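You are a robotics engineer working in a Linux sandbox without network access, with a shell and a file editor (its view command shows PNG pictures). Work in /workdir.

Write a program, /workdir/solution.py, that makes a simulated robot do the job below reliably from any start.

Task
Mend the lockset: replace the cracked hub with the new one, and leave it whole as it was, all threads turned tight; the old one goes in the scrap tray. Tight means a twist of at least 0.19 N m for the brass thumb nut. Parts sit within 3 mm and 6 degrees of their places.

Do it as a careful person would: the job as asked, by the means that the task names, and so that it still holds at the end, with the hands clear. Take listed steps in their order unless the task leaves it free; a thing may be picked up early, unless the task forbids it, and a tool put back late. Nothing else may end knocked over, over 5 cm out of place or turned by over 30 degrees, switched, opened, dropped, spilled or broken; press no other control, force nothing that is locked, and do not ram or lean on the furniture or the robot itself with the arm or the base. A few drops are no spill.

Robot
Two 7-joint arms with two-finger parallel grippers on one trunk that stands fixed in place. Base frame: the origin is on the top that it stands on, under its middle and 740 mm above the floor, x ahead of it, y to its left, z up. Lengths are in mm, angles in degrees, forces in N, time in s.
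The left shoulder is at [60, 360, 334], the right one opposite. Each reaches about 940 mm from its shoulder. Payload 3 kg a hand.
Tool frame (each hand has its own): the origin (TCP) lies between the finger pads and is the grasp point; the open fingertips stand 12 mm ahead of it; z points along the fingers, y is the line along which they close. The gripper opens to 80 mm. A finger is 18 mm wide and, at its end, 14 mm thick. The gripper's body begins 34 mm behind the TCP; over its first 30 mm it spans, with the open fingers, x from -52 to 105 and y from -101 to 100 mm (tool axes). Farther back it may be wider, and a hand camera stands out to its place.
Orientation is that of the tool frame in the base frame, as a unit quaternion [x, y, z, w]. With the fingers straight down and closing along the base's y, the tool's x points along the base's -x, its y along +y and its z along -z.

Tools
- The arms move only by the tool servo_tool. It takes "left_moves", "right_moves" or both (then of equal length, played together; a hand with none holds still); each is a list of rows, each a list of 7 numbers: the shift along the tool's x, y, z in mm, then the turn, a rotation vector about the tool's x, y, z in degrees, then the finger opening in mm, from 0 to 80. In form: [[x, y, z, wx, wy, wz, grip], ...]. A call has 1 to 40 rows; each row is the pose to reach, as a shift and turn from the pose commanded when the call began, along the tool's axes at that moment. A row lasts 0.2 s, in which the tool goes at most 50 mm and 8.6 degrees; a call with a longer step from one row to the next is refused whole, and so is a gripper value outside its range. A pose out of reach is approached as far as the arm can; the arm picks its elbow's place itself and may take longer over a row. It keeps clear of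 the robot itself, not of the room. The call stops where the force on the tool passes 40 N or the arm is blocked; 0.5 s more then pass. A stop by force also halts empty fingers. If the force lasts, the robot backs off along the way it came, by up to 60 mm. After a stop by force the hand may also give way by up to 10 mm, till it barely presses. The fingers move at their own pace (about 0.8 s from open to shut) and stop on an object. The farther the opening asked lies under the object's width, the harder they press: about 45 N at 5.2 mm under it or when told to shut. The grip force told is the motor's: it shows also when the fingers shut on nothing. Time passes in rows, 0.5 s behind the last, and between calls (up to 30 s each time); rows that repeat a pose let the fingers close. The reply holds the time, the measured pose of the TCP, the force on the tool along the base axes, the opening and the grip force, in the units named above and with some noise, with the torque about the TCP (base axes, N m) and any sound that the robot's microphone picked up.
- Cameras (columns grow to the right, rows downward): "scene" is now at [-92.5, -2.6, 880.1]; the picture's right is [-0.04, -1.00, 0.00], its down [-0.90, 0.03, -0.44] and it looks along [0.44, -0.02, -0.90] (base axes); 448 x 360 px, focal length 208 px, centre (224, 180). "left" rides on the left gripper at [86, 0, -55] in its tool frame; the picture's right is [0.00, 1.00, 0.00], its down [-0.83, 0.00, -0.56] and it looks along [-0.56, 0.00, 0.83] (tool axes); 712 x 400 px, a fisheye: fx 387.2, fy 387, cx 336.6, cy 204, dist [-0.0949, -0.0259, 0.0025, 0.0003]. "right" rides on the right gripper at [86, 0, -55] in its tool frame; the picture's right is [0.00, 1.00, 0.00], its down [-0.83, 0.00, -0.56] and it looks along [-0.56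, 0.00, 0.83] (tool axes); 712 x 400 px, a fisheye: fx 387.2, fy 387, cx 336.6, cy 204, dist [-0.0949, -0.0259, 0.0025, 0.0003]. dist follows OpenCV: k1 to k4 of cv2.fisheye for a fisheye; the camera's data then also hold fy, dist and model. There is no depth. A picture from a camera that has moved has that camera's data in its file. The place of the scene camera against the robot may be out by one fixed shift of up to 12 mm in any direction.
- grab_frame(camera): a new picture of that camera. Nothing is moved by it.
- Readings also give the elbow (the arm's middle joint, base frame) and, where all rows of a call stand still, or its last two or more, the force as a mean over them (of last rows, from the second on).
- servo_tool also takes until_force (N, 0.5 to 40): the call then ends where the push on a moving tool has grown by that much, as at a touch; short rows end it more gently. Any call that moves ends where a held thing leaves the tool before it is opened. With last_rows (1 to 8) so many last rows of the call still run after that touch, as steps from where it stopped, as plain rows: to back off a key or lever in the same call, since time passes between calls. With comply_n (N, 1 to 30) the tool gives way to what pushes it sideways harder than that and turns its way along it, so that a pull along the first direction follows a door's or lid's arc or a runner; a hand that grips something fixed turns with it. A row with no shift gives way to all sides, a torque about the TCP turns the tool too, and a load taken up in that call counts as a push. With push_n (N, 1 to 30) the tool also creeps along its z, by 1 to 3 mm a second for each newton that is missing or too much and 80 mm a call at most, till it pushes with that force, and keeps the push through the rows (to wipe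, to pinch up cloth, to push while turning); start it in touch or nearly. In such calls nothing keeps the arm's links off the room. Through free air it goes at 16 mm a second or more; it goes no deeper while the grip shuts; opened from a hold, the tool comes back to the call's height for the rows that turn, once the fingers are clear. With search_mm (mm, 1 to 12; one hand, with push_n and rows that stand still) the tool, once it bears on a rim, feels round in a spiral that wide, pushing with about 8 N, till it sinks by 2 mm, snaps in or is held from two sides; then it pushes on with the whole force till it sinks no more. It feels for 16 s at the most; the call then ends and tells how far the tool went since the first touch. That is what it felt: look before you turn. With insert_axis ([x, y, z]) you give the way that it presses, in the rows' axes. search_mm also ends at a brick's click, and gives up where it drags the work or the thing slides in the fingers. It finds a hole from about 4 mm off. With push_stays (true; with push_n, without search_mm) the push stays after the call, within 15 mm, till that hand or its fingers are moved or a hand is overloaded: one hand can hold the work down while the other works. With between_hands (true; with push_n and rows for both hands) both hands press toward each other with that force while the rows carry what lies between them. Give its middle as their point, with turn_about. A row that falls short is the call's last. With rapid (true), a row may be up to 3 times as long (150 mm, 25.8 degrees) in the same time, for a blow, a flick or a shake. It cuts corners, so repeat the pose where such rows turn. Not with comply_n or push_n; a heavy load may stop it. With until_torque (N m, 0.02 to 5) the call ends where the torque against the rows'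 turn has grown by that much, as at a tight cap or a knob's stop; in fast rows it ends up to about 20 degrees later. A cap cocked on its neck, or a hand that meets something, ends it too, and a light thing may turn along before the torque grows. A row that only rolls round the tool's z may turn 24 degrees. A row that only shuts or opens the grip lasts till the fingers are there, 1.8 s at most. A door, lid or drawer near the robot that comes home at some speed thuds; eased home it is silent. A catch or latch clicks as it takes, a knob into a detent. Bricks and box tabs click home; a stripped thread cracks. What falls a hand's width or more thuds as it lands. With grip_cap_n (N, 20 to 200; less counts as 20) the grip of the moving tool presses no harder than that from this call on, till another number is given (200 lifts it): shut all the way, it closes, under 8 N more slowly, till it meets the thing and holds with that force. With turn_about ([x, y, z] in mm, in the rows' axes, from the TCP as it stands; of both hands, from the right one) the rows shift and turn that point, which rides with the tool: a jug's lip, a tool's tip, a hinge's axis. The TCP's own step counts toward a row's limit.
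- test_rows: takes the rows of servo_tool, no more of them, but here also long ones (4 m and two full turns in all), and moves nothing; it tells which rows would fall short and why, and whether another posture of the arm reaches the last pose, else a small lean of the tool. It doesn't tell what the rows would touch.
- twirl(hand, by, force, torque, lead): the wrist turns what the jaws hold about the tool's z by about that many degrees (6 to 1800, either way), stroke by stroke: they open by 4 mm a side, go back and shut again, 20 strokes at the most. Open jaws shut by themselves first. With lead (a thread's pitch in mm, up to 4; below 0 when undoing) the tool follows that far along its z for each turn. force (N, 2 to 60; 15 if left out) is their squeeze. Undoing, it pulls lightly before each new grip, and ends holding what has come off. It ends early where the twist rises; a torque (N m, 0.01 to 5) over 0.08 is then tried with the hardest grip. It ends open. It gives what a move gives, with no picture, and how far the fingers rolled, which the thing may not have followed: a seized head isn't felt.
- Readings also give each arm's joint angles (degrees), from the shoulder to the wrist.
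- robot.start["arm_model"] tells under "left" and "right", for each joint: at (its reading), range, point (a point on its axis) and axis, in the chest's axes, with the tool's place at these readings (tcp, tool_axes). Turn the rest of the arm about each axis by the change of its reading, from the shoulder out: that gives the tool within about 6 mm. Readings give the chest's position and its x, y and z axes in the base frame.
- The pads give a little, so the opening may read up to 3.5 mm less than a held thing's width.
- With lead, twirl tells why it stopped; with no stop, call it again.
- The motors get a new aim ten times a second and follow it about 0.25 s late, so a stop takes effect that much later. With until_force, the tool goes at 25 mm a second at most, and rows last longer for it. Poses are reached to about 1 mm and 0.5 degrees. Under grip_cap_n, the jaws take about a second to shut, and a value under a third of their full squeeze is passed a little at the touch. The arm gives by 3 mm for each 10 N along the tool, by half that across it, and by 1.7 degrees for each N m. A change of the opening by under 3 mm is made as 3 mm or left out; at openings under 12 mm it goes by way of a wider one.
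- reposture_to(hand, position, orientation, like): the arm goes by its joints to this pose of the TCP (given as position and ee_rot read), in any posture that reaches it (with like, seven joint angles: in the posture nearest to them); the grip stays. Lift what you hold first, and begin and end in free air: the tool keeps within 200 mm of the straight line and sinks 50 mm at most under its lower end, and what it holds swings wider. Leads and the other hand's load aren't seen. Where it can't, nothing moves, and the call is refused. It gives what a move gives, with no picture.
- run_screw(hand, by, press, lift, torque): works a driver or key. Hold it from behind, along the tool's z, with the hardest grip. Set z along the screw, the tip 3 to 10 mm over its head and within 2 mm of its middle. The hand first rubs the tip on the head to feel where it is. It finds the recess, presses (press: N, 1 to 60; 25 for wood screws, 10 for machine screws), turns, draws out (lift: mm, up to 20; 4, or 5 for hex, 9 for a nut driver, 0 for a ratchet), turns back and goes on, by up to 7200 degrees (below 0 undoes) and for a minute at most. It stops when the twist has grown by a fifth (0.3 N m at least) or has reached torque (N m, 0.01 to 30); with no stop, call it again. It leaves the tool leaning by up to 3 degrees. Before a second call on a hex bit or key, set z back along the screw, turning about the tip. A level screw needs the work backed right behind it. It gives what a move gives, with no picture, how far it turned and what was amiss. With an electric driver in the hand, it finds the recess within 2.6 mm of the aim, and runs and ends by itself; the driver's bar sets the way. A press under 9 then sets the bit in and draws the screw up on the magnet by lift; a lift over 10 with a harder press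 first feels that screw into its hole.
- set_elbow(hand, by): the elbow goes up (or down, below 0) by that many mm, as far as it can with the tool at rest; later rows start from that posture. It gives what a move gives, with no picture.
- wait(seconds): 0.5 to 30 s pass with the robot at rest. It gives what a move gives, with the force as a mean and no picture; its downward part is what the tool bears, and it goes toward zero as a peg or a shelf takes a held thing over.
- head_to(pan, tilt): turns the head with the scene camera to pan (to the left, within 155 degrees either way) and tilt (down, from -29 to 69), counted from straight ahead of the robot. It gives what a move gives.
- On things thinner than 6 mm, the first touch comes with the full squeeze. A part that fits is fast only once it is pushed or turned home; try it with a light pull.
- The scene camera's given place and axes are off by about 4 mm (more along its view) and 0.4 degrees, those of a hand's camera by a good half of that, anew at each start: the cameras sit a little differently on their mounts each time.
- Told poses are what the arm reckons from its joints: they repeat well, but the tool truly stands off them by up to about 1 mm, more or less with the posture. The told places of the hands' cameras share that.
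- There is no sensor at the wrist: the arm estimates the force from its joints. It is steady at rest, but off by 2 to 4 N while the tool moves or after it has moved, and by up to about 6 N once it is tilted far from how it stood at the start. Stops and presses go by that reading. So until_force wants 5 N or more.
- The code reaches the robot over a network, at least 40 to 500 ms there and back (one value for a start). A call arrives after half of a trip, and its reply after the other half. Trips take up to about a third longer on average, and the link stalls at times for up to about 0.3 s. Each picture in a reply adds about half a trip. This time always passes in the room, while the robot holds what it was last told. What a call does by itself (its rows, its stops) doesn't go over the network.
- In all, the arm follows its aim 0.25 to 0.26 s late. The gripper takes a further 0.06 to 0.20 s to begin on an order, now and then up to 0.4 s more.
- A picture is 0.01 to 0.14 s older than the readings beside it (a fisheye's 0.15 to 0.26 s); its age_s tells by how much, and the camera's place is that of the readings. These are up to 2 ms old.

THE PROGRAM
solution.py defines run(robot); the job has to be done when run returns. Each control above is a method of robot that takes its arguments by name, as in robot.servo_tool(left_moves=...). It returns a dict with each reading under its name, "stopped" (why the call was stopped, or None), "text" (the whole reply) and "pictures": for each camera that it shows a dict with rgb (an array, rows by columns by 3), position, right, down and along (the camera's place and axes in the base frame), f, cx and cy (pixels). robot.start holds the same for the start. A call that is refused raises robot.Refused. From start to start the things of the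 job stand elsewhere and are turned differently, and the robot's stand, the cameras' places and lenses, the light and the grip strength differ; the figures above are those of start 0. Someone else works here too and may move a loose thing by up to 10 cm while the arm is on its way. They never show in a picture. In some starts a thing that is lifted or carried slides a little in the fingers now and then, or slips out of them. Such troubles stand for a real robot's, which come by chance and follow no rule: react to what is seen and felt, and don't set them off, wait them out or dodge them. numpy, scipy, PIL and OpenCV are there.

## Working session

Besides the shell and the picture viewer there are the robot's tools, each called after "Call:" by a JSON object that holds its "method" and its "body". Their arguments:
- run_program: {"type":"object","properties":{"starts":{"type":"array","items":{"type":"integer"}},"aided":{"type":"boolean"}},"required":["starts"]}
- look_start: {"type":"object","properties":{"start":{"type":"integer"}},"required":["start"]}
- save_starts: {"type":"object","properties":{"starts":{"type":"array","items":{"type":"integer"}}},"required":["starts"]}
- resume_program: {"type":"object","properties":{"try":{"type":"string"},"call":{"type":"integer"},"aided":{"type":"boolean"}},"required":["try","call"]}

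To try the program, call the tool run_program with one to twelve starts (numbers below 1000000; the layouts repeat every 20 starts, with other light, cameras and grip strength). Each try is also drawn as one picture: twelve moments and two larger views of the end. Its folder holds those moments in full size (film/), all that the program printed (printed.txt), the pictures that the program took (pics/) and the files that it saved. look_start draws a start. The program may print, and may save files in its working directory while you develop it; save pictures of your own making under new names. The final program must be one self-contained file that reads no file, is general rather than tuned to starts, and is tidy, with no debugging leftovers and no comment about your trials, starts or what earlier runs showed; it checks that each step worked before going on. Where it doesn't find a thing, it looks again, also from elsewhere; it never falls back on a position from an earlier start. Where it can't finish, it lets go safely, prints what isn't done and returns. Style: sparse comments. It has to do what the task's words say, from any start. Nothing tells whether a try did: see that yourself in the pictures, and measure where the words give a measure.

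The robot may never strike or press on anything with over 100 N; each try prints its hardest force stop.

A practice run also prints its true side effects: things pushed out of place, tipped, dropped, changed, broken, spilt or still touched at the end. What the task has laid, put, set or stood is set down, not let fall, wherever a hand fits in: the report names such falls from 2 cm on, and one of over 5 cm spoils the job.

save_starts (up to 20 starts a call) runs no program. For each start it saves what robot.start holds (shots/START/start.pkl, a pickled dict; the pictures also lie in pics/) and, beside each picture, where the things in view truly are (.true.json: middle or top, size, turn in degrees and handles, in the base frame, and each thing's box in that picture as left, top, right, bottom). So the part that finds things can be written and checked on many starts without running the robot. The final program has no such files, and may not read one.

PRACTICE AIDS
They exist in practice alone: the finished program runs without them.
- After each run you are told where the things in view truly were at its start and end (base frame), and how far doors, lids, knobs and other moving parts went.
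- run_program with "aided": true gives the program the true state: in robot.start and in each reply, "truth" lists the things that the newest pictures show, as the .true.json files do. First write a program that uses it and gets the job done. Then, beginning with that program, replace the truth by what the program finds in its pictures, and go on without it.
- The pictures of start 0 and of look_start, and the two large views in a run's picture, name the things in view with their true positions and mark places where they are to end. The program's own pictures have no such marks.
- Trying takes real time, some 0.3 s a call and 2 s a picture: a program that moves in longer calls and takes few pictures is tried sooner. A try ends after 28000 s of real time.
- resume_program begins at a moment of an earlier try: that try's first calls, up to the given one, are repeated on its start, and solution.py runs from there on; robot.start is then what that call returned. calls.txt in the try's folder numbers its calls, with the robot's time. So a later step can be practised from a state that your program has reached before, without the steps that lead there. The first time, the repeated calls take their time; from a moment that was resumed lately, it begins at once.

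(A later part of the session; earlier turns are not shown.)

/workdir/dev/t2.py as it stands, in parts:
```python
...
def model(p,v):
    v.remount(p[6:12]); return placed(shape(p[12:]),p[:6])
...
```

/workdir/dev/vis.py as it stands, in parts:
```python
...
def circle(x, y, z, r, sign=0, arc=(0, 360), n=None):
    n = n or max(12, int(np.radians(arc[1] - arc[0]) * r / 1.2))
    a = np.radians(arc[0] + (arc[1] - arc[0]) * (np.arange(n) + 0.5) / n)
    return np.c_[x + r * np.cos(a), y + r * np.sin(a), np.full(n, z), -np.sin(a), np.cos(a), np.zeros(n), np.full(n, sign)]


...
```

```bash
cd /workdir && sed -n '/^def run/,$p' runs/002_start0/solution.py | head -40; sed -n '/^def run/,$p' runs/003_start0/solution.py; cut -c1-200 runs/003_start0/printed.txt | tail -32
```

```text
def run(robot):
    L = Arm(robot, 'left')
    c = np.array([325., 170., 0])
    r = L.move([450, 170, 300]); print(r['text'])
    R = down(0, 20)
    cam = np.array([86, 0, -55.])
    n = np.array([-0.81, 0, 0.59]); u = np.array([0.59, 0, 0.81])
    ctr = np.array([605, 170, 133.])
    L.move(ctr + 260 * n - R.apply(cam), R, hold=2); r = L.snap('leaf'); print(r['text'])
    k = 0
    for v in (70, -30):
        for y in ((130, 0, -130) if v > 0 else (-130, 0, 130)):
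            L.move(ctr + 170 * n + v * u + [0, y, 0] - R.apply(cam), R, hold=2); L.snap(f'leaf{k}'); k += 1
    L.move([400, 170, 220], down(0))
    L.move([330, 170, 130], down(0), hold=2); L.snap('lock0')
    R = down(0, -34)
    L.move(np.array([325, 170, 230]) - R.apply(cam), R, hold=2); L.snap('lock1')
    L.move([330, 170, 150], down(60), hold=2); L.snap('lock2')
    L.move([330, 170, 150], down(-60), hold=2); L.snap('lock3')
    L.move([380, 500, 100], down(0), hold=2); L.snap('post')
    L.move([330, 170, 200], down(0))
    L.move([240, 23, 100], down(0), hold=2); L.snap('hub0')
    L.move([225, 23, 70], down(-40), hold=2); L.snap('hub1')
    L.move([225, 23, 200], down(0), hold=2)
def run(robot):
    L = Arm(robot, 'left')
    L.move([330, 350, 200])
    for g in (80, 54, 40, 25, 12, 0):
        L.move([330, 350, 50], grip=g, hold=5); L.snap(f'g{g}')
        L.move([330, 350, 15], step=2, until_force=6)
        L.move([330, 350, 50])
    L.move([330, 350, 160], grip=80)
    L.move([325, 138, 160])
    L.move([325, 138, 92], step=15, hold=1); L.snap('k0')
    L.move(grip=0, grip_cap_n=40); L.snap('k1')
    r = L.move([325, 138, 110], step=3, hold=2); print(r['text'])
    L.move([325, 138, 160], step=10, hold=2); L.snap('k2')
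    r = robot.grab_frame(camera='scene')
    L.move([425, 470, 160], hold=2); L.snap('k3')
    L.move([425, 470, 120], hold=2); L.snap('k4')
    r = L.move([425, 470, 70], step=2, until_force=8); print(r['text']); L.snap('k5')
    L.move(grip=80); L.snap('k6')
    L.move([425, 470, 160], hold=2); L.snap('k7')
    L.move([325, 138, 130], hold=2)
    L.move([335, 150, 100], hold=2); L.snap('r0')
chest axes: [[1.0, 0.0, 0.0], [0.0, 1.0, 0.0], [0.0, 0.0, 1.0]]
head pan, tilt: [-2.2, 64.1]
MOVE left [325. 138. 160.] 0 {} -> [325.3 137.8 159.6] [ 0.8  2.1 -2. ] 52.9 36.5 None t 58.8 []
MOVE left [425. 470. 160.] 0 {} -> [425.3 469.7 160.4] [ 0.8  1.2 -0.5] 52.9 36.5 None t 62.2 []
MOVE left [425. 470. 120.] 0 {} -> [425.7 469.7 120.5] [ 1.   1.1 -1.6] 52.9 36.7 None t 64.0 []
MOVE left [425. 470.  70.] 0 {'until_force': 8} -> [425.7 470.   84. ] [ 0.4  0.7 -0.9] 52.9 36.6 stopped in row 21 (left hand): the force on the tool changed by as much as was asked; the commanded po
time_s: 69.3
left_position: [425.7, 470.0, 84.0]
left_ee_rot: [0.0, 1.0, -0.002, 0.002]
left_force: [0.4, 0.7, -0.9]
left_wrist_torque: [-0.17, 0.16, 0.08]
left_gripper_width: 52.9
left_grip_force: 36.6
left_joint angles: [-111.8, -30.9, 107.5, 153.6, 64.0, 33.2, -61.3]
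left_elbow: [201.0, 219.2, 593.0]
right_position: [667.6, -144.5, 374.1]
right_ee_rot: [0.0, 1.0, 0.0, 0.0]
right_force: [1.2, -0.5, 0.8]
right_wrist_torque: [0.17, 0.01, -0.08]
right_gripper_width: 79.9
right_grip_force: 0.0
right_joint angles: [14.3, 15.9, 6.1, 91.4, -1.8, 72.9, 20.7]
right_elbow: [218.0, -311.0, 616.1]
left joints allow a turn about the tool's z of: [180.0, -180.0]
chest position: [-0.2, -0.0, 334.1]
chest axes: [[1.0, 0.0, 0.0], [0.0, 1.0, 0.0], [0.0, 0.0, 1.0]]
head pan, tilt: [-2.2, 64.1]
stopped in row 21 (left hand): the force on the tool changed by as much as was asked; the commanded pose now lies on the row's line, as far along as the tool got
MOVE left [425.7 470.   84. ] 80 {} -> [425.7 470.   84. ] [0.5 0.9 0.7] 79.9 0.0 None t 70.7 []
MOVE left [425. 470. 160.] 80 {} -> [425.2 469.  160.5] [ 0.2  0.  -0.1] 79.9 0.1 None t 72.4 []
MOVE left [325. 138. 130.] 80 {} -> [325.1 137.7 129.3] [0.2 1.2 0.1] 79.9 0.0 None t 75.6 []
MOVE left [335. 150. 100.] 80 {} -> [334.5 149.8  99.3] [0.3 1.1 0.1] 79.9 0.0 None t 76.9 []
```

```bash
cd /workdir && cut -c1-230 runs/009_start0/printed.txt | tail -48; echo; cut -c1-230 runs/008_start0/printed.txt | tail -30
```

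```text
MV r [289. 231.  57.] 100 34 {'until_force': 8} -> [288.8 230.7  56.4] [-0.8 -0.9  0.3] 33.7 0.0  t 90.0
MV r [289. 231.  57.] 100 0 {'grip_cap_n': 200} -> [289.  230.6  56.6] [-1.4 -1.6  0.9] 23.7 45.4  t 91.1
RL 120 0  -> [289.  230.7  56.8] 220 -0.0 [-0.2 -0.9  2.1] -0.11 23.7 45.2  93.0 
      NUT [288.0, 231.0, 50.0] 27.0
RL -200 0 {'until_torque': 0.2} -> [289.2 230.9  56.6] 100.1 0.0 [-1.8 -1.3  2.3] -0.13 23.7 45.0 stopped in row 6 (right hand): the torque grew by the amount asked; the commanded pose is  95.9 
      NUT [288.0, 231.0, 50.0] -94.0
RL 120 0  -> [289.  230.9  56.8] 220.1 0.4 [-0.7  1.  -0.2] -0.05 23.7 45.2  98.1 
      NUT [288.0, 231.0, 50.0] 27.0
RL -140 0 {'until_torque': 0.2} -> [288.8 230.6  56.6] 100.7 0.0 [-1.2 -0.6  0.6] -0.34 23.7 44.6 stopped in row 31 (right hand): the torque grew by the amount asked; the commanded pose is 107.2 
      NUT [288.0, 231.0, 50.0] -93.0
RL 120 0  -> [289.  230.8  56.8] 220.7 0.5 [-0.6 -0.1  0.7] -0.03 23.7 45.1  109.5 
      NUT [288.0, 231.0, 50.0] 27.0
T 0.15
TW [289.  230.7  56.5] 162.8 [-0.1 -0.3  0. ] [0.08, -0.13, -0.05] 37.7 0.0 {'stopped': 'the twist at the wrist rose to the torque asked for', 'time_s': 125.3, 'fingers rolled': 110.0, 'strokes': 3}
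      NUT [288.0, 231.0, 50.0] -93.0
T 0.2
TW [288.7 230.8  56.2] 158.6 [0.1 0.  1. ] [0.18, -0.09, -0.18] 37.7 0.1 {'stopped': 'the twist at the wrist rose to the torque asked for', 'time_s': 138.8, 'fingers rolled': 2.0, 'strokes': 2}
      NUT [288.0, 231.0, 50.0] -97.0
T 0.25
TW [289.  230.8  55.5] 93.3 [-1.8 -1.1  0.8] [0.07, -0.23, -0.03] 37.7 0.0 {'stopped': 'the twist at the wrist rose to the torque asked for', 'time_s': 155.8, 'fingers rolled': 63.0, 'strokes': 3}
      NUT [288.0, 231.0, 50.0] -99.0
T 0.3
TW [288.7 230.4  55.5] 73.7 [ 0.1 -0.2 -0.4] [0.1, -0.15, -0.04] 37.4 0.0 {'stopped': None, 'time_s': 176.8, 'fingers rolled': 200.0, 'strokes': 3}
      NUT [288.0, 231.0, 50.0] -101.0
T 0.4
TW [289.1 230.7  55.6] 82.8 [-1.1 -0.8 -0.6] [0.1, -0.23, -0.1] 38.5 0.0 {'stopped': 'the twist at the wrist rose to the torque asked for', 'time_s': 213.6, 'fingers rolled': 167.0, 'strokes': 5}
      NUT [289.0, 231.0, 50.0] -112.0
T 0.6
TW [289.1 230.7  55.3] 62.7 [-2.  -0.2  1.2] [0.09, -0.36, -0.04] 37.4 0.1 {'stopped': None, 'time_s': 232.5, 'fingers rolled': 200.0, 'strokes': 3}
      NUT [289.0, 231.0, 50.0] -113.0
T 1.0
TW [289.6 230.7  55.4] 42.8 [-0.7 -0.7  0.7] [0.13, -0.2, -0.08] 38.5 0.0 {'stopped': None, 'time_s': 251.5, 'fingers rolled': 200.0, 'strokes': 3}
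      NUT [289.0, 231.0, 50.0] -113.0
MV r [289.6 230.7  55.4] 200 34  -> [289.7 230.6  55.7] [-0.1 -0.9 -0.4] 34.4 0.0  t 256.7
MV r [289.6 230.7  55.4] 200 0 {'grip_cap_n': 200} -> [289.1 230.7  55.6] [-0.3 -0.4 -0.1] 23.7 45.1  t 257.9
RL -40 0  -> [289.1 231.6  55.3] 160 0.2 [0.2 1.8 0.2] 0.33 23.7 45.2  259.5 
      NUT [290.0, 231.0, 50.0] -119.0
RL -40 0  -> [290.6 231.3  55.6] 120 0.4 [1.  3.1 0.5] 0.04 24.1 44.9  261.5 
      NUT [290.0, 231.0, 50.0] -119.0
RL -40 0  -> [290.2 230.4  55.5] 80 -0.1 [1.8 0.  1.1] -0.17 23.7 44.8  263.5 
      NUT [290.0, 231.0, 50.0] -120.0
525.9]
right joints allow a turn about the tool's z of: [160.0, -230.0]
chest position: [-0.2, -0.0, 334.1]
chest axes: [[1.0, 0.0, 0.0], [0.0, 1.0, 0.0], [0.0, 0.0, 1.0]]
head pan, tilt: [-2.2, 64.1] dict_keys(['stopped', 'text', 'time_s', 'left_position', 'left_ee_rot', 'left_force', 'left_wrist_torque', 'left_gripper_width', 'left_grip_force', 'left_joint angles', 'left_elbow', 'right_position', 
MV r [289.6 230.7  55.4] 80 33  -> [289.4 230.6  55.3] [-0.5 -0.9  0.3] 32.6 0.1  t 264.9
MV r [289. 231. 100.] 80 33  -> [289.3 231.3 100.2] [-1.2 -1.  -0.1] 32.6 0.0  t 266.8

RL -1.5 0  -> [288.8 231.8  57.4] 177.1 0.2 [-1.4 -1.7  2.2] 0.28 23.7 45.2  260.6 
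RL -1.5 0  -> [288.8 231.9  57.3] 175.6 0.4 [-0.9 -0.7  1.9] 0.16 23.7 44.9  261.8 
RL -1.5 0  -> [288.8 231.9  57.3] 174.1 0.3 [-0.3  1.4  1.5] 0.09 23.7 45.1  263.1 
RL -1.5 0  -> [288.8 231.9  57.3] 172.6 0.3 [-0.4  0.7  0.1] 0.14 23.7 45.0  264.4 
RL -1.5 0  -> [288.8 231.9  57.3] 171.1 0.6 [-0.1  1.8  0.7] 0.16 23.7 45.3  265.8 
RL -1.5 0  -> [288.8 231.9  57.3] 169.6 0.4 [-0.4  1.1 -0.4] 0.1 23.7 45.2  267.1 
RL -1.5 0  -> [288.8 231.9  57.3] 168.1 0.4 [-0.6  1.3 -0.3] 0.2 23.7 45.2  268.4 
RL -1.5 0  -> [288.8 231.9  57.3] 166.6 0.3 [-2.5  0.3 -0.4] 0.45 23.7 45.1  269.7 
RL -1.5 0  -> [288.8 231.9  57.3] 165.1 0.7 [-1.8  0.   0.1] 0.44 23.7 45.2  271.0 
RL -1.5 0  -> [288.7 232.   57.3] 163.6 0.4 [-0.8 -0.8  0.1] 0.4 23.7 44.7  272.2 
RL -1.5 0  -> [288.7 232.   57.3] 162.1 0.2 [-0.4 -1.5  2.4] 0.34 23.7 44.7  273.5 
RL -1.5 0  -> [288.6 232.1  57.2] 160.6 0.5 [-0.7  0.6 -0.2] 0.12 23.7 44.7  274.8 
RL -1.5 0  -> [288.6 232.1  57.2] 159.1 0.4 [ 0.2 -0.4  1. ] 0.3 24.1 45.6  276.1 
RL -1.5 0  -> [288.5 232.1  57.2] 157.6 0.5 [0.3 0.4 0.1] 0.15 24.1 45.1  277.4 
RL -1.5 0  -> [288.5 232.2  57.2] 156.1 0.5 [-0.4 -1.5  0.3] 0.18 24.1 45.0  278.7 
RL -1.5 0  -> [288.5 232.2  57.2] 154.6 -0.0 [0.7 0.3 1.2] 0.09 24.1 44.9  280.0 
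RL -1.5 0  -> [288.5 232.3  57.2] 153.1 0.2 [ 0.2 -2.1  1.7] 0.08 24.1 45.0  281.3 
RL -1.5 0  -> [288.5 232.3  57.2] 151.6 0.4 [0.5 0.7 0.4] 0.05 24.1 44.9  282.6 
RL -1.5 0  -> [288.6 232.3  57.3] 150.1 0.1 [ 0.8 -0.3  2.3] 0.15 24.1 44.7  283.9 
44.7
right_joint angles: [27.6, 50.8, 44.8, 104.1, -48.4, 46.4, -52.7]
right_elbow: [282.8, -178.0, 488.0]
right joints allow a turn about the tool's z of: [230.0, -160.0]
chest position: [-0.2, -0.0, 334.1]
chest axes: [[1.0, 0.0, 0.0], [0.0, 1.0, 0.0], [0.0, 0.0, 1.0]]
head pan, tilt: [-2.2, 64.1]
   TRUTH brass thumb nut [289.0, 232.0, 50.0] [25.0, 25.0, 14.0] -146.0 0 [43.0, 57.0]
   TRUTH brass thumb nut [360.0, 110.0, 50.0] [25.0, 25.0, 14.0] -90.0 0 [43.0, 57.0]
MV r [288.6 231.   57.4] 150.1 33  -> [288.5 232.3  57.2] [0.7 0.6 0.8] 32.9 0.0  t 285.2
MV r [289. 231. 100.] 150.1 33  -> [288.7 232.1 100. ] [-1.  -0.4 -0.3] 32.9 0.1  t 287.2
```

```bash
cd /workdir && grep -v -e '^right' -e '^left' -e '^chest' -e '^head' runs/008_start0/printed.txt | cut -c1-200 | head -64; sed -n '/^def run/,$p' runs/008_start0/solution.py
```

```text
MV l [400. 300. 300.] -0.1 79.9  -> [399.4 299.8 300.8] [ 0.6  1.6 -1.4] 79.9 0.1  t 79.1
MV l [500. 480. 330.] -0.1 79.9  -> [499.6 478.8 330.9] [ 0.9  2.1 -1. ] 79.9 0.1  t 81.8
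MV r [400. -50. 330.] 0.0 79.9  -> [399.2 -49.7 329.2] [ 1.4  0.6 -0.7] 79.9 0.1  t 84.1
MV r [289. 231. 120.] 0 34  -> [288.6 231.3 119.8] [ 0.5 -0.9  0.5] 33.7 0.0  t 87.0
MV r [289. 231.  70.] 0 34  -> [288.9 231.2  70.2] [ 1.  -0.8  0.5] 33.7 0.1  t 88.1
MV r [289. 231.  58.] 0 34 {'until_force': 8} -> [289.1 231.3  58. ] [0.8 0.3 1.9] 33.7 0.1  t 89.4
MV r [289. 231.  58.] 0 0 {'grip_cap_n': 30} -> [289.  231.3  57.9] [ 0.6 -1.1  3.7] 24.1 26.5  t 90.9
RL 1.0 0  -> [289.1 231.2  57.9] 1.0 -0.2 [0.6 0.2 1.7] -0.03 24.1 26.5  92.2 
RL 1.0 0  -> [289.  231.2  57.9] 2.0 -0.4 [0.8 0.  1.5] -0.07 24.1 26.4  93.5 
RL 1.0 0  -> [289.  231.2  57.9] 3.0 -0.3 [-0.1 -1.4  2.3] -0.04 24.1 26.5  94.8 
RL 1.0 0  -> [289.  231.2  57.9] 4.0 -0.4 [ 0.3 -1.3  1.9] 0.0 24.1 26.4  96.1 
RL 1.0 0  -> [289.1 231.2  57.9] 5.0 -0.2 [0.  0.7 1.1] 0.08 24.1 26.0  97.4 
RL 1.0 0  -> [289.1 231.2  57.9] 6.0 -0.4 [-0.8 -1.1  1.9] 0.03 24.1 25.8  98.7 
RL 1.0 0  -> [289.2 231.2  57.9] 7.0 -0.1 [0.  0.7 2.3] 0.02 24.1 26.0  100.0 
RL 283 0  -> [288.5 231.1  58.5] 290.0 0.2 [-3.7 -0.3  0. ] -0.14 23.7 24.8  103.3 
RL -290 33  -> [289.9 231.3  58.7] 0.0 -0.6 [-0.8 -2.2  0.2] -0.14 32.6 0.0  107.0 
RL 290 0  -> [290.4 230.4  59.4] 290.0 0.2 [-1.  -3.7  0.3] -0.02 24.1 26.5  111.0 
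RL -290 33  -> [289.3 231.2  59.3] 0.0 -0.3 [-0.6 -0.6  0.6] 0.03 32.9 0.0  114.9 
RL 290 0  -> [288.6 231.   60. ] 290.0 0.4 [-3.4  0.4  0.8] -0.06 24.1 26.5  119.0 
RL -290 33  -> [289.2 231.5  60.6] 0.0 -0.3 [ 0.8 -1.   1. ] 0.03 33.3 0.1  122.7 
RL 290 0  -> [289.4 230.7  59.9] 290.0 0.1 [ 0.6 -1.3  0.7] -0.01 23.7 26.9  127.6 
RL -290 33  -> [289.8 230.8  61.5] 0.0 -0.1 [-0.4  1.4  0.1] -0.04 32.6 0.1  131.5 
RL 290 0  -> [289.9 230.7  61.9] 290.0 0.1 [-0.8 -3.7 -0.2] -0.11 24.1 25.9  135.4 
   TRUTH brass thumb nut [289.0, 231.0, 53.0] [25.0, 25.0, 14.0] -94.0 0 [46.0, 60.0]
   TRUTH brass thumb nut [361.0, 109.0, 50.0] [25.0, 25.0, 14.0] -90.0 0 [43.0, 57.0]
RL -290 33  -> [289.3 230.9  60.9] 0.0 0.0 [0.8 0.5 0.6] -0.07 32.9 0.0  140.1 
RL 290 0  -> [289.  230.6  61.5] 290.0 0.1 [-0.2 -0.6  0.2] -0.09 24.1 26.6  144.2 
RL -290 33  -> [289.9 230.3  62.5] 0.0 -0.5 [ 0.3  0.4 -0.6] -0.17 33.3 0.1  148.3 
RL 290 0  -> [289.6 230.4  62.2] 290.0 -0.0 [-2.4  0.9  0.7] -0.06 23.7 26.3  152.4 
RL -290 33  -> [289.4 230.6  63. ] 0.0 -0.6 [-0.6  0.7 -0.3] -0.17 32.6 0.1  156.1 
RL 290 0  -> [289.1 230.8  63.2] 290.0 -0.0 [ 0.1  1.1 -1.4] -0.07 24.1 26.7  160.2 
   TRUTH brass thumb nut [288.0, 231.0, 55.0] [25.0, 25.0, 14.0] 56.0 0 [48.0, 62.0]
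   TRUTH brass thumb nut [361.0, 109.0, 50.0] [25.0, 25.0, 14.0] -90.0 0 [43.0, 57.0]
RL -200 33  -> [288.9 230.5  62.8] 90.0 -0.3 [-0.2 -0.3  0.8] -0.03 32.9 0.1  163.4 
TW [288.9 230.1  68.5] 290.0 [-0.1 -0.9 -0.6] [0.18, -0.13, -0.24] 24.1 25.6 {'stopped': 'it has come off its thread and is still held', 'time_s': 172.6, 'fingers rolled': -200.0, 'strokes': 2}
   TRUTH brass thumb nut [288.0, 230.0, 60.0] [25.0, 25.0, 14.0] -106.0 0 [53.0, 67.0]
   TRUTH brass thumb nut [361.0, 109.0, 50.0] [25.0, 25.0, 14.0] -90.0 0 [43.0, 57.0]
MV r [289. 231.  85.] 290.0 0  -> [289.  230.9  85.2] [-0.2 -0.5 -0.9] 24.1 26.0  t 174.2
MV r [289. 231.  85.] 280 0  -> [288.6 230.9  85.6] [-0.7  0.3 -1.4] 24.1 26.3  t 175.2
MV r [291.2 231.   75. ] 280 0  -> [291.1 230.9  75.1] [0.6 0.2 0.3] 24.1 26.2  t 176.4
MV r [291.2 231.   56. ] 280 0 {'until_force': 7} -> [291.5 231.2  70.7] [ 0.  -1.   0.9] 24.1 26.3 stopped in row 6 (right hand): the force on the tool changed by as muc t 178.2
   TRUTH brass thumb nut [291.0, 231.0, 62.0] [25.0, 25.0, 14.0] -116.0 0 [55.0, 69.0]
   TRUTH brass thumb nut [361.0, 109.0, 50.0] [25.0, 25.0, 14.0] -90.0 0 [43.0, 57.0]
MV r [291.5 231.2  75. ] 280 0  -> [291.6 231.2  74.7] [-1.3 -0.9 -1.4] 24.1 26.0  t 179.3
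MV r [290.4 231.   75. ] 280 0  -> [290.7 231.   74.6] [-0.6 -1.3 -0.2] 24.1 26.2  t 180.2
MV r [290.4 231.   56. ] 280 0 {'until_force': 7} -> [290.6 231.1  69.4] [-0.3  0.   2.4] 24.1 26.1 stopped in row 5 (right hand): the force on the tool changed by as muc t 181.9
   TRUTH brass thumb nut [290.0, 231.0, 61.0] [25.0, 25.0, 14.0] -116.0 1 [54.0, 68.0]
   TRUTH brass thumb nut [361.0, 109.0, 50.0] [25.0, 25.0, 14.0] -90.0 0 [43.0, 57.0]
MV r [290.6 231.1  75. ] 280 0  -> [290.  231.1  74.8] [ 0.1  0.5 -1.4] 24.1 25.9  t 183.1
MV r [289.7 231.   75. ] 280 0  -> [290.1 231.2  74.9] [ 0.2  0.4 -1.4] 24.1 26.3  t 184.0
MV r [289.7 231.   56. ] 280 0 {'until_force': 7} -> [289.5 230.8  63.3] [ 0.5 -1.3  0.7] 24.1 25.7 stopped in row 8 (right hand): the force on the tool changed by as muc t 186.2
   TRUTH brass thumb nut [289.0, 231.0, 55.0] [25.0, 25.0, 14.0] -117.0 0 [48.0, 62.0]
   TRUTH brass thumb nut [361.0, 109.0, 50.0] [25.0, 25.0, 14.0] -90.0 0 [43.0, 57.0]
MV r [289.5 230.8  75. ] 280 0  -> [289.5 230.6  75. ] [-0.2 -0.2 -1.1] 24.1 25.7  t 187.7
MV r [289. 231.  75.] 280 0  -> [288.7 230.7  74.5] [ 0.  -0.2 -0.5] 24.1 25.9  t 188.5
MV r [289. 231.  56.] 280 0 {'until_force': 7} -> [289.2 230.6  63.5] [-1.7 -0.5  1. ] 24.1 25.7 stopped in row 8 (right hand): the force on the tool changed by as muc t 190.8
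   TRUTH brass thumb nut [289.0, 230.0, 55.0] [25.0, 25.0, 14.0] -117.0 0 [48.0, 62.0]
   TRUTH brass thumb nut [361.0, 109.0, 50.0] [25.0, 25.0, 14.0] -90.0 0 [43.0, 57.0]
MV r [289.2 230.6  62.5] 280 0  -> [289.2 230.6  63.5] [-1.8 -1.2  3.4] 24.1 26.3  t 191.9
RL -290 0 {'until_torque': 0.2} -> [289.  230.4  62.6] -10 -0.3 [ 0.  -2.1  2.2] 0.09 24.1 25.9  196.7 
   TRUTH brass thumb nut [289.0, 230.0, 54.0] [25.0, 25.0, 14.0] -48.0 0 [47.0, 61.0]
   TRUTH brass thumb nut [361.0, 109.0, 50.0] [25.0, 25.0, 14.0] -90.0 0 [43.0, 57.0]
RL 290 33  -> [289.  231.1  61.5] 280 0.4 [ 0.2 -0.9  1. ] 0.0 32.9 0.0  200.7 
RL -290 0 {'until_torque': 0.2} -> [288.5 231.4  61.2] -10 -0.2 [-1.3  2.   0.3] -0.07 24.1 26.2  204.8 
def run(robot):
    L = Arm(robot, 'left'); A = Arm(robot, 'right')
    L.move([400, 300, 300]); L.move([500, 480, 330])
    A.move([400, -50, 330])
    x, y = 289, 231
    A.move([x, y, 120], 0, grip=34); A.move([x, y, 70]); A.move([x, y, 58], step=5, until_force=8)
    A.move(grip=0, grip_cap_n=30)
    for k in range(7): roll(A, 1.0, 0, hold=2)
    roll(A, 283, 0, dz=.6)
    for k in range(7):
        roll(A, -290, 33, pre=1); roll(A, 290, 0, dz=.65, pre=1); 
        if k in (3, 6): show(A.snap(f'u{k}'), 'nut')
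    roll(A, -200, 33, pre=1)
    r = robot.twirl(hand='right', by=-300, force=30, lead=-0.8); A.say(r); show(A.snap('u9'), 'nut')
    A.grip = 0
    z = A.p[2]
    A.move([x, y, 85], step=8)
    A.move([x, y, 85], 280)
    for dx in (2.2, 1.4, 0.7, 0):
        A.move([x + dx, y, 75], step=8); A.move([x + dx, y, 56], step=2, until_force=7); show(A.snap('p'), 'nut')
        if dx: A.move([A.p[0], A.p[1], 75], step=8)
    A.move(A.p - [0, 0, 1])
    for k in range(10):
        r = roll(A, -290, 0, dz=-.65, pre=1, until_torque=0.2)
        if k in (0, 1, 3): show(A.snap(f's{k}'), 'nut')
        if r['stopped']: break
        roll(A, 290, 33, pre=1)
    show(A.snap('s9'), 'nut')
    roll(A, 60, 33, pre=1); A.move(grip=0, grip_cap_n=60)
    for k in range(20): roll(A, -1.5, 0, hold=2)
    print(A.r['text'][-300:]); show(A.snap('s10'), 'nut')
    A.move(grip=33); A.move([x, y, 100], step=8)
```

```bash
cd /workdir && grep -v -e '^right' -e '^left' -e '^chest' -e '^head' runs/008_start0/printed.txt | cut -c1-200 | sed -n 65,96p; ls runs/008_start0; tail -12 runs/008_start0/calls.txt | cut -c1-200
```

```text
   TRUTH brass thumb nut [289.0, 231.0, 54.0] [25.0, 25.0, 14.0] 22.0 0 [46.0, 61.0]
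   TRUTH brass thumb nut [361.0, 109.0, 50.0] [25.0, 25.0, 14.0] -90.0 0 [43.0, 57.0]
RL 290 33  -> [289.2 230.5  61.2] 280 0.1 [-1.2 -0.6  0.5] -0.05 33.3 0.0  208.8 
RL -290 0 {'until_torque': 0.2} -> [289.3 231.4  60.7] -10 -0.1 [0.  0.4 1.5] -0.08 23.7 25.9  214.5 
RL 290 33  -> [289.2 230.9  60.2] 280 0.3 [ 0.9 -0.3 -0.9] -0.1 32.6 0.0  218.2 
RL -290 0 {'until_torque': 0.2} -> [289.1 230.9  59.7] -10 0.1 [-0.4  0.6  0.8] -0.11 24.1 25.4  223.2 
   TRUTH brass thumb nut [288.0, 231.0, 52.0] [25.0, 25.0, 14.0] 163.0 0 [45.0, 59.0]
   TRUTH brass thumb nut [361.0, 109.0, 50.0] [25.0, 25.0, 14.0] -90.0 0 [43.0, 57.0]
RL 290 33  -> [288.5 230.2  59.5] 280 0.3 [-0.4 -0.9 -0.2] -0.05 32.9 0.1  227.2 
RL -290 0 {'until_torque': 0.2} -> [289.1 230.9  59. ] -10 -0.4 [-0.9 -1.1  1.2] -0.11 24.1 25.8  232.1 
RL 290 33  -> [289.4 230.6  58.5] 280 0.1 [ 0.6  0.2 -0.5] -0.01 33.3 0.0  236.0 
RL -290 0 {'until_torque': 0.2} -> [289.2 231.   58.5] -10 -0.3 [-0.6 -0.6  1.8] -0.06 23.7 26.5  240.1 
RL 290 33  -> [289.  231.   58.6] 280 0.1 [-0.8  0.7 -0.3] 0.0 32.6 0.1  244.0 
RL -290 0 {'until_torque': 0.2} -> [288.8 231.   57.9] -10 -0.1 [-2.1 -0.1  3.1] -0.05 24.1 26.0  247.9 
RL 290 33  -> [289.2 230.5  57.4] 280 0.3 [ 0.4 -0.3 -0.2] -0.06 32.9 0.1  251.6 
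RL -290 0 {'until_torque': 0.2} -> [288.6 231.   57.4] 120.1 0.0 [-1.5 -2.7  2.6] 0.15 23.7 24.3 stopped in row 10 (right hand): the torque grew by the amount asked; the commanded pose is 254.6 
   TRUTH brass thumb nut [288.0, 231.0, 50.0] [25.0, 25.0, 14.0] -133.0 0 [43.0, 57.0]
   TRUTH brass thumb nut [361.0, 109.0, 50.0] [25.0, 25.0, 14.0] -90.0 0 [43.0, 57.0]
RL 60 33  -> [289.  231.8  57.4] 180.1 0.0 [ 0.3 -1.2 -0.3] -0.12 32.6 0.1  256.7 
MV r [288.6 231.   57.4] 180.1 0 {'grip_cap_n': 60} -> [288.8 231.7  57.4] [ 0.1 -1.3 -0.5] 23.7 45.1  t 258.0
RL -1.5 0  -> [288.8 231.8  57.4] 178.6 0.4 [-0.5  0.1  0.2] 0.11 23.7 44.6  259.3 
RL -1.5 0  -> [288.8 231.8  57.4] 177.1 0.2 [-1.4 -1.7  2.2] 0.28 23.7 45.2  260.6 
RL -1.5 0  -> [288.8 231.9  57.3] 175.6 0.4 [-0.9 -0.7  1.9] 0.16 23.7 44.9  261.8 
RL -1.5 0  -> [288.8 231.9  57.3] 174.1 0.3 [-0.3  1.4  1.5] 0.09 23.7 45.1  263.1 
RL -1.5 0  -> [288.8 231.9  57.3] 172.6 0.3 [-0.4  0.7  0.1] 0.14 23.7 45.0  264.4 
RL -1.5 0  -> [288.8 231.9  57.3] 171.1 0.6 [-0.1  1.8  0.7] 0.16 23.7 45.3  265.8 
RL -1.5 0  -> [288.8 231.9  57.3] 169.6 0.4 [-0.4  1.1 -0.4] 0.1 23.7 45.2  267.1 
RL -1.5 0  -> [288.8 231.9  57.3] 168.1 0.4 [-0.6  1.3 -0.3] 0.2 23.7 45.2  268.4 
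RL -1.5 0  -> [288.8 231.9  57.3] 166.6 0.3 [-2.5  0.3 -0.4] 0.45 23.7 45.1  269.7 
RL -1.5 0  -> [288.8 231.9  57.3] 165.1 0.7 [-1.8  0.   0.1] 0.44 23.7 45.2  271.0 
RL -1.5 0  -> [288.7 232.   57.3] 163.6 0.4 [-0.8 -0.8  0.1] 0.4 23.7 44.7  272.2 
RL -1.5 0  -> [288.7 232.   57.3] 162.1 0.2 [-0.4 -1.5  2.4] 0.34 23.7 44.7  273.5 
calls.txt
film
film.png
p.pkl
pics
printed.txt
s0.pkl
s1.pkl
s10.pkl
s3.pkl
s9.pkl
solution.py
u3.pkl
u6.pkl
u9.pkl
132 273.5 s servo_tool
133 274.8 s servo_tool
134 276.1 s servo_tool
135 277.4 s servo_tool
136 278.7 s servo_tool
137 280.0 s servo_tool
138 281.3 s servo_tool
139 282.6 s servo_tool
140 283.9 s servo_tool
141 284.1 s grab_frame
142 285.2 s servo_tool
143 287.2 s servo_tool
```

```bash
mkdir -p /workdir/src && cd /workdir/src && cat > a_vision.py <<'E'
"""Mend a rim lock: strip it, scrap the cracked hub, fit the new one and build the lock up again."""
import cv2
import numpy as np
from scipy.optimize import least_squares
from scipy.spatial.transform import Rotation


class Failed(Exception):
    pass


class Dropped(Failed):
    pass


# A pose is x, y, z, the yaw, and the lean about x and y (mm, degrees).

def pose(x=0.0, y=0.0, z=0.0, yaw=0.0):
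    return np.array([x, y, z, yaw, 0.0, 0.0])


def wrap(angle, period=360.0):
    return (angle + period / 2) % period - period / 2


def spin(x, y, z):
    return cv2.Rodrigues(np.radians([x, y, z]))[0]


def axes_of(p):
    return spin(p[4], p[5], 0.0) @ spin(0.0, 0.0, p[3])


def pose_of(point, axes):
    up = axes[:, 2]
    sine = np.hypot(up[0], up[1]) + 1e-12
    lean = np.array([-up[1], up[0]]) / sine * np.degrees(np.arctan2(sine, up[2]))
    flat = spin(*lean, 0.0).T @ axes
    return np.r_[point, np.degrees(np.arctan2(flat[1, 0], flat[0, 0])), lean]


def compose(a, b):
    return pose_of(a[:3] + axes_of(a) @ b[:3], axes_of(a) @ axes_of(b))


def inverse(p):
    return pose_of(-axes_of(p).T @ p[:3], axes_of(p).T)


def upright(p, z=None):
    return pose(p[0], p[1], p[2] if z is None else z, p[3])


def apart(a, b):
    return np.hypot(a[0] - b[0], a[1] - b[1])


# An outline is rows of point, anticlockwise tangent and polarity (1 lighter inside, -1 darker, 0 either).

def placed(shape, p):
    axes = axes_of(p)
    return np.c_[shape[:, :3] @ axes.T + p[:3], shape[:, 3:6] @ axes.T, shape[:, 6]]


def seen_from(outline, p, eye):
    return placed(outline((eye - p[:3]) @ axes_of(p)), p)


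def line(a, b, n, sign=0):
    a, b = np.array(a, float), np.array(b, float)
    t = (np.arange(n)[:, None] + 1) / (n + 1)
    return np.c_[a + t * (b - a), np.tile((b - a) / np.linalg.norm(b - a), (n, 1)), np.full(n, sign)]


def path(corners, z, n, sign=0):
    return np.vstack([line((*a, z), (*b, z), n, sign) for a, b in zip(corners, corners[1:])])


def arc(x, y, z, r, n, sign=0, middle=0.0, half=180.0):
    a = np.radians(middle + half * ((2 * np.arange(n) + 1) / n - 1))
    return np.c_[x + r * np.cos(a), y + r * np.sin(a), np.full(n, z), -np.sin(a), np.cos(a), np.zeros(n), np.full(n, sign)]


def bearing(x, y, eye):
    return np.degrees(np.arctan2(eye[1] - y, eye[0] - x))


def flanks(x, y, r, z0, z1, eye, n):
    a = np.radians(bearing(x, y, eye))
    b = np.arccos(min(r / apart((x, y), eye), 1.0))
    left, right = [(x + r * np.cos(t), y + r * np.sin(t)) for t in (a + b, a - b)]
    return np.vstack([line((*left, z0), (*left, z1), n), line((*right, z1), (*right, z0), n)])


def slab(x, y, z0, z1, eye, n, sign=0):
    """Silhouette of a box with half sides x and y: the lower edge of the sides in view, else the upper."""
    corners = [(-x, -y), (x, -y), (x, y), (-x, y), (-x, -y)]
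    facing = [eye[1] < -y, eye[0] > x, eye[1] > y, eye[0] < -x]
    return np.vstack([path(corners[k:k + 2], z0 if facing[k] else z1, n, sign) for k in range(4)])


def contour(x, y, profile, eye, n, sign=0, middle=0.0, half=180.0):
    """Silhouette of a convex turned body given as (radius, z) pairs; angles count from its far side."""
    r, z = np.array(profile, float).T
    eye = eye - [x, y, 0]
    sight = np.array([0, 0, z.mean()]) - eye
    distance = np.linalg.norm(sight)
    sight /= distance
    side = np.cross([0, 0, 1], sight)
    side /= np.linalg.norm(side)
    a = np.radians(middle + half * ((2 * np.arange(n) + 1) / n - 1))[:, None]
    normal = np.cos(a) * np.cross(sight, side) + np.sin(a) * side
    for _ in range(4):
        flat = np.hypot(normal[:, 0], normal[:, 1])[:, None]
        k = np.argmax(flat * r + normal[:, 2:] * z, axis=1)
        points = np.c_[normal[:, :2] / flat * r[k, None], z[k]]
        normal = normal - sight * (normal * (points - eye)).sum(1)[:, None] / distance
    tangent = np.cross(normal, points - eye)
    return np.c_[points + [x, y, 0], tangent / np.linalg.norm(tangent, axis=1, keepdims=True), np.full(n, sign)]


class View:
    """A picture with its camera; the mount corrects the camera's told pose (mm, degrees, its own axes)."""

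    def __init__(self, picture, mount=np.zeros(6)):
        self.picture = picture
        self.image = cv2.GaussianBlur(np.asarray(picture['rgb'], np.float32), (0, 0), 0.6)
        self.remount(mount)

    def remount(self, mount):
        told = np.array([self.picture[k] for k in ('right', 'down', 'along')], float)
        self.eye = np.array(self.picture['position'], float) + mount[:3] @ told
        self.axes = spin(*mount[3:]) @ told

    def pixels(self, points):
        c, q = self.picture, (points - self.eye) @ self.axes.T
        if 'dist' in c:
            r = np.hypot(q[..., 0], q[..., 1]) + 1e-9
            t = np.minimum(np.arctan2(r, q[..., 2]), 1.3)
            scale = t * np.polyval([*c['dist'][::-1], 1.0], t * t) / r
        else:
            scale = 1 / np.maximum(q[..., 2], 1.0)
        return q[..., :2] * scale[..., None] * [c['f'], c.get('fy', c['f'])] + [c['cx'], c['cy']]

    def sees(self, uv):
        c, (h, w) = self.picture, self.image.shape[:2]
        inside = (uv[..., 0] > 3) & (uv[..., 0] < w - 4) & (uv[..., 1] > 3) & (uv[..., 1] < h - 4)
        if 'dist' in c:
            inside &= np.hypot(uv[..., 0] - c['cx'], uv[..., 1] - c['cy']) < 0.84 * c['f']
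        return inside

    def colours(self, uv):
        uv = uv.astype(np.float32)
        return cv2.remap(self.image, uv[..., 0], uv[..., 1], cv2.INTER_LINEAR, borderMode=cv2.BORDER_REPLICATE)

    def plan(self, centre, z, half, cell):
        """The picture laid on the level z, in cells along x and y round the centre, and where it is in view."""
        steps = np.arange(-half, half + 1) * cell
        x, y = np.meshgrid(centre[0] + steps, centre[1] + steps, indexing='ij')
        uv = self.pixels(np.stack([x, y, np.full_like(x, z)], -1))
        return self.colours(uv), self.sees(uv)

    def edges(self, shape, reach):
        """The nearest strong edge across each outline point: its pixel, normal and strength."""
        uv = self.pixels(shape[:, :3])
        along = self.pixels(shape[:, :3] + 0.3 * shape[:, 3:6]) - uv
        along /= np.linalg.norm(along, axis=1, keepdims=True) + 1e-9
        normal = along[:, ::-1] * [-1, 1]
        steps = np.arange(-reach - 1.5, reach + 1.6, 0.5)
        across = uv[:, None] + steps[:, None] * normal[:, None]
        profile = sum(self.colours(across + k * along[:, None]) for k in (-1, 0, 1)) / 3
        change = (profile[:, 2:] - profile[:, :-2]) / np.sqrt(profile.mean(2)[:, 1:-1, None] + 25) * 10
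        strength = np.linalg.norm(change, axis=2) / np.sqrt(3)
        strength *= np.where(shape[:, 6:7] * change.sum(2) > 0, 0.1, 1.0)
        inner = strength[:, 1:-1]
        peak = (inner >= strength[:, :-2]) & (inner >= strength[:, 2:])
        best = np.argmax(peak * np.sqrt(inner) * np.exp(-0.5 * (steps[2:-2] / reach) ** 2), axis=1)
        rows = np.arange(len(uv))
        a, b, c = (strength[rows, best + k] for k in range(3))
        offset = steps[best + 2] + 0.5 * np.clip((a - c) / (2 * (a - 2 * b + c) - 1e-9), -1, 1)
        return uv + offset[:, None] * normal, normal, b * peak[rows, best] * self.sees(uv)


def solve(views, model, start, slack, reaches=(6, 4, 3, 2, 2)):
    """Fit model(parameters, view) to the edges; slack is how far each parameter is trusted (0: fixed).
    Returns the parameters and the share of the outline that lies on an edge."""
    start, slack = np.array(start, float), np.array(slack, float)
    free, x = np.flatnonzero(slack), start.copy()
    prior = 1 / slack[free] ** 2
    for reach in reaches:
        found = [view.edges(model(x, view), reach) for view in views]
        weight = np.concatenate([np.clip((strength - 1.5) / 6, 0, 1) for _, _, strength in found])

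        def misfit(p):
            return np.concatenate([((view.pixels(model(p, view)[:, :3]) - uv) * normal).sum(1)
                                   for view, (uv, normal, _) in zip(views, found)])

        error = misfit(x)
        slope = np.stack([(misfit(x + 0.01 * np.eye(len(x))[k]) - error) / 0.01 for k in free], 1)
        step = np.zeros(len(free))
        for spread in reach * np.array([1, 0.6, 0.4, 0.3, 0.3]):
            w = weight / (1 + ((error + slope @ step) / spread) ** 2) ** 2
            step = -np.linalg.solve(slope.T @ (slope * w[:, None]) + np.diag(prior),
                                    slope.T @ (w * error) + prior * (x - start)[free])
        x[free] += step
    seen = np.concatenate([view.sees(uv) for view, (uv, _, _) in zip(views, found)])
    return x, ((np.abs(misfit(x)) < 1.0) & (weight > 0.2)).sum() / max(seen.sum(), 0.7 * len(seen))


def refine(views, outline, start, slack):
    return solve(views, lambda p, view: seen_from(outline, p, view.eye), start, slack)


def edge_field(view, centre, z, half, cell):
    image, seen = view.plan(centre, z, half, cell)
    image = 20 * np.sqrt(cv2.GaussianBlur(image, (0, 0), 0.6) + 25)
    gx, gy = (cv2.Sobel(image, cv2.CV_32F, *order) / 8 for order in ((0, 1), (1, 0)))
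    xx, yy, xy = (gx * gx).mean(2), (gy * gy).mean(2), (gx * gy).mean(2)
    power = xx + yy + 16
    field = [(xx - yy) / power, 2 * xy / power, gx.mean(2) / np.sqrt(power), gy.mean(2) / np.sqrt(power)]
    return np.array([cv2.GaussianBlur(f * seen, (0, 0), 0.8) for f in field], np.float32)


def candidates(view, outline, guess, span, turns, cell, count):
    """The poses within span of the guess at which the outline best matches the picture's edges."""
    n = int(span / cell)
    half = n + int(110 / cell) if span > 20 else n + int(1.6 * np.abs(outline(view.eye)[:, :3]).max() / cell) + 8
    fields, scores = {}, np.zeros((len(turns), 2 * n + 1, 2 * n + 1), np.float32)
    for score, turn in zip(scores, turns):
        shape = seen_from(outline, guess + pose(yaw=turn), view.eye)[::2]
        level = 6.0 * np.round(shape[:, 2] / 6)
        a, b = ((view.eye + (p - view.eye) * ((level - view.eye[2]) / (p[:, 2] - view.eye[2]))[:, None])[:, :2]
                for p in (shape[:, :3], shape[:, :3] + 0.3 * shape[:, 3:6]))
        normals = ((b - a) / (np.linalg.norm(b - a, axis=1, keepdims=True) + 1e-9))[:, ::-1] * [1, -1]
        cells = np.clip(np.round((a - guess[:2]) / cell).astype(int) + half - n, 0, 2 * (half - n))
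        for z, (i, j), (nx, ny), sign in zip(level, cells, normals.tolist(), shape[:, 6].tolist()):
            if z not in fields:
                fields[z] = edge_field(view, guess, z, half, cell)
            f = fields[z][:, i:i + 2 * n + 1, j:j + 2 * n + 1]
            score += -sign * nx * f[2] - sign * ny * f[3] if sign else (nx * nx - ny * ny) * f[0] + 2 * nx * ny * f[1]
    best = scores.max(0)
    peaks = np.argwhere(best >= cv2.dilate(best, np.ones((5, 5))))
    peaks = sorted(peaks, key=lambda p: -best[p[0], p[1]])[:count]
    return [guess + pose((i - n) * cell, (j - n) * cell, 0, turns[scores[:, i, j].argmax()]) for i, j in peaks]


def matches(view, outline, guess, span, turns=(0,), slack=(3, 3, 0, 0, 0, 0)):
    """Fitted poses near the guess with their shares, the best first."""
    cell, count = (2.0, 6) if span > 20 else (1.0, 2)
    fits = [refine([view], outline, p, slack) for p in candidates(view, outline, guess, span, turns, cell, count)]
    return sorted(fits, key=lambda fit: -fit[1])


E
cat > b_parts.py <<'E'
# The parts, each in its own frame with z = 0 at its foot; the lock's frame has z = 0 on the table.

BOARD_TOP = 12.0
STUDS = (36.0, -61.0), (-36.0, 61.0)
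PIVOT = -20.0, 15.5
SPINDLE = 0.0, -32.0
KNOB_HEAD = [(14.2 + 13.3 * np.cos(t), 66.9 + 14.3 * np.sin(t)) for t in np.radians(np.linspace(-90, 90, 19))]


def knob_outline(eye):
    return contour(0, 0, KNOB_HEAD, eye, 70, 1)


def held_knob_outline(eye):
    sides = [line((x, y, a), (x, y, b), 16) for x, y, a, b in ((-4, 4, 18, 0), (-4, -4, 0, 18))]
    return np.vstack([contour(0, 0, KNOB_HEAD, eye, 24, 1, 180, 65), arc(0, 0, 32, 13.8, 20, 0, 180, 70),
                      *sides, path([(-4, 4), (-4, -4)], 0, 12)])


def stand_outline(eye):
    return np.vstack([arc(0, 0, 36, 23.8, 60), arc(0, 0, 36, 9.4, 24), flanks(0, 0, 23.8, 2, 35, eye, 10),
                      arc(0, 0, 0, 23.8, 20, 0, bearing(0, 0, eye), 60)])


def rose_outline(eye):
    return np.vstack([arc(0, 0, 12.9, 10.5, 36), contour(0, 0, [(23, 0), (23, 9.6), (12, 12.9)], eye, 70)])


def nut_top(eye):
    return np.vstack([arc(0, 0, 14, 12.1, 48), arc(0, 0, 14, 2.8, 16, -1)])


def nut_outline(eye):
    return np.vstack([nut_top(eye), arc(0, 0, 0, 12.1, 20, 0, bearing(0, 0, eye), 70)])


def keyhole(z):
    return np.vstack([arc(7, 17, z, 4, 16, -1, 0, 140), path([(3, 18.4), (-10.9, 20.1)], z, 10, -1),
                      path([(-10.9, 20.1), (-10.9, 13.9)], z, 4, -1), path([(-10.9, 13.9), (3, 15.6)], z, 10, -1)])


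def cover_outline(eye):
    holes = [arc(x, y, z, r, n, 0, bearing(x, y, eye) + side, 45) for z, side in ((3, 0), (0, 180))
             for (x, y), r, n in ((STUDS[0], 3.4, 4), (STUDS[1], 3.4, 4), (SPINDLE, 10.7, 10))]
    return np.vstack([slab(50, 75, 0, 3, eye, 26, -1), keyhole(17.5), *holes])


def lever_outline(eye):
    return np.vstack([path([(-6.8, -7), (-6.8, -58)], 12, 24), path([(-6.8, -58), (6.8, -58)], 12, 10),
                      path([(6.8, -58), (6.8, -7)], 12, 24), arc(0, 0, 12, 7, 18, 0, 90, 115), arc(0, 0, 12, 3, 14)])


def hub_top(eye):
    return np.vstack([contour(0, 0, [(9.4, 28), (9.4, 37), (8.4, 38)], eye, 24, 0, 0, 85),
                      slab(4.25, 4.25, 38, 38, eye, 8, -1)])


def hub_outline(eye):
    arm = path([(11, -4.5), (24, -4.5), (24, 4.5), (11, 4.5)], 9.3, 7)
    return np.vstack([hub_top(eye), flanks(0, 0, 9.4, 14, 35, eye, 8), arm, placed(arm, pose(yaw=180))])


def stud_outline(eye):
    return np.vstack([contour(0, 0, [(2.5, 0), (2.5, 11), (1.5, 12)], eye, 12, 0, 0, 80), flanks(0, 0, 2.5, 1, 11, eye, 8)])


def closed_lock_outline(eye):
    nuts = [seen_from(nut_top, pose(x, y, 43), eye) for x, y in STUDS]
    return np.vstack([slab(50, 75, 43, 43, eye, 36), keyhole(57.5), *nuts])


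def whole_lock_outline(eye):
    return np.vstack([slab(50, 75, 12, 43, eye, 20, -1), closed_lock_outline(eye)[::2],
                      seen_from(knob_outline, pose(*SPINDLE, 23.5), eye)[::2]])


def open_lock_outline(eye):
    studs = [seen_from(stud_outline, pose(x, y, 43), eye) for x, y in STUDS]
    return np.vstack([slab(50, 75, 40, 40, eye, 36), *studs])


E
cd /workdir/dev && cat > d2.py <<'E'
import sys, pickle, json, glob, time
from PIL import Image
exec(open('/workdir/src/a_vision.py').read()); exec(open('/workdir/src/b_parts.py').read())
np.set_printoptions(precision=2, suppress=True, linewidth=200)
R='/workdir/runs/'
def load(f):
    if f.endswith('.pkl'): return list(pickle.load(open(f, 'rb'))['pictures'].values())[0]
    p = json.load(open(f[:-4] + '.json')); p['rgb'] = np.array(Image.open(f).convert('RGB')); return p
def overlay(v, shape, size=(400,330), pad=12, gam=0.7):
    uv = v.pixels(shape[:, :3]); uv = uv[v.sees(uv)]
    if not len(uv): return np.zeros((size[1], size[0], 3), np.uint8)
    lo = np.maximum(uv.min(0) - pad, 0).astype(int); hi = np.minimum(uv.max(0) + pad, v.image.shape[1::-1]).astype(int)
    im = (255 * (np.asarray(v.picture['rgb'])[lo[1]:hi[1], lo[0]:hi[0]] / 255.) ** gam).astype(np.uint8)
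    zoom = min(size[0] / im.shape[1], size[1] / im.shape[0])
    im = cv2.resize(im, None, fx=zoom, fy=zoom, interpolation=cv2.INTER_CUBIC)
    for p in ((uv - lo + .5) * zoom - .5): cv2.circle(im, tuple(np.round(p * 4).astype(int)), 4, (0, 255, 0), -1, cv2.LINE_AA, 2)
    if 'dist' in v.picture: im = np.ascontiguousarray(im[::-1, ::-1])
    o = np.zeros((size[1], size[0], 3), np.uint8); im = im[:size[1], :size[0]]; o[:im.shape[0], :im.shape[1]] = im
    return o
def sheet(ims, cols, f='/workdir/v/a.png'):
    ims = list(ims); ims += [np.zeros_like(ims[0])] * (-len(ims) % cols)
    Image.fromarray(np.vstack([np.hstack(ims[k:k + cols]) for k in range(0, len(ims), cols)])).save(f)
def truth(i):
    return {x['name']:x for x in json.load(open(glob.glob(f'/workdir/shots/{i}/pics/*scene*.true.json')[0]))['things']}
E
cat > u1.py <<'E'
from d2 import *
for i in range(20):
    s=pickle.load(open(f'/workdir/shots/{i}/start.pkl','rb')); v=View(s['pictures']['scene']); t=truth(i)['lock cover']['centre']
    t0=time.time()
    c=candidates(v,whole_lock_outline,pose(400,0,0,0),400,np.arange(0,360,10),4.0,3)
    print(i,[tuple((p-pose(t[0],t[1]))[[0,1,3]].round().astype(int).tolist()) for p in c],round(time.time()-t0,2))
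E
python u1.py
```

```text
0 [(-9, -6, 0), (63, -314, 270), (31, -314, 270)] 0.46
1 [(-3, -6, 0), (269, 82, 250), (25, -30, 270)] 0.34
2 [(1, 8, 0), (273, 100, 250), (397, -464, 170)] 0.32
3 [(-11, 4, 0), (261, 96, 250), (-15, -264, 280)] 0.3
4 [(9, 0, 0), (281, 100, 260), (-7, -280, 270)] 0.32
5 [(-5, 2, 0), (263, 130, 250), (231, -66, 90)] 0.33
6 [(-11, 6, 0), (61, -302, 270), (261, 114, 250)] 0.33
7 [(-3, 2, 0), (269, 82, 260), (37, -306, 270)] 0.35
8 [(-3, -14, 0), (261, 82, 260), (33, -318, 270)] 0.35
9 [(1, 4, 0), (269, 100, 260), (173, -104, 280)] 0.36
10 [(-1, 2, 0), (279, 2, 240), (391, 242, 10)] 0.35
11 [(-7, 10, 0), (261, 106, 260), (29, -298, 270)] 0.34
12 [(1, -4, 0), (273, 88, 250), (69, -312, 270)] 0.34
13 [(3, -2, 0), (459, -270, 90), (275, 94, 250)] 0.33
14 [(3, -8, 0), (271, 80, 250), (75, -316, 270)] 0.34
15 [(-11, -2, 0), (265, 70, 260), (229, -126, 90)] 0.32
16 [(3, 12, 0), (447, 84, 180), (283, 64, 250)] 0.32
17 [(1, -4, 0), (281, 52, 250), (-51, -236, 240)] 0.32
18 [(-7, 4, 0), (265, 84, 250), (165, -112, 280)] 0.34
19 [(-3, 0, 0), (409, -300, 270), (265, 88, 250)] 0.43
```

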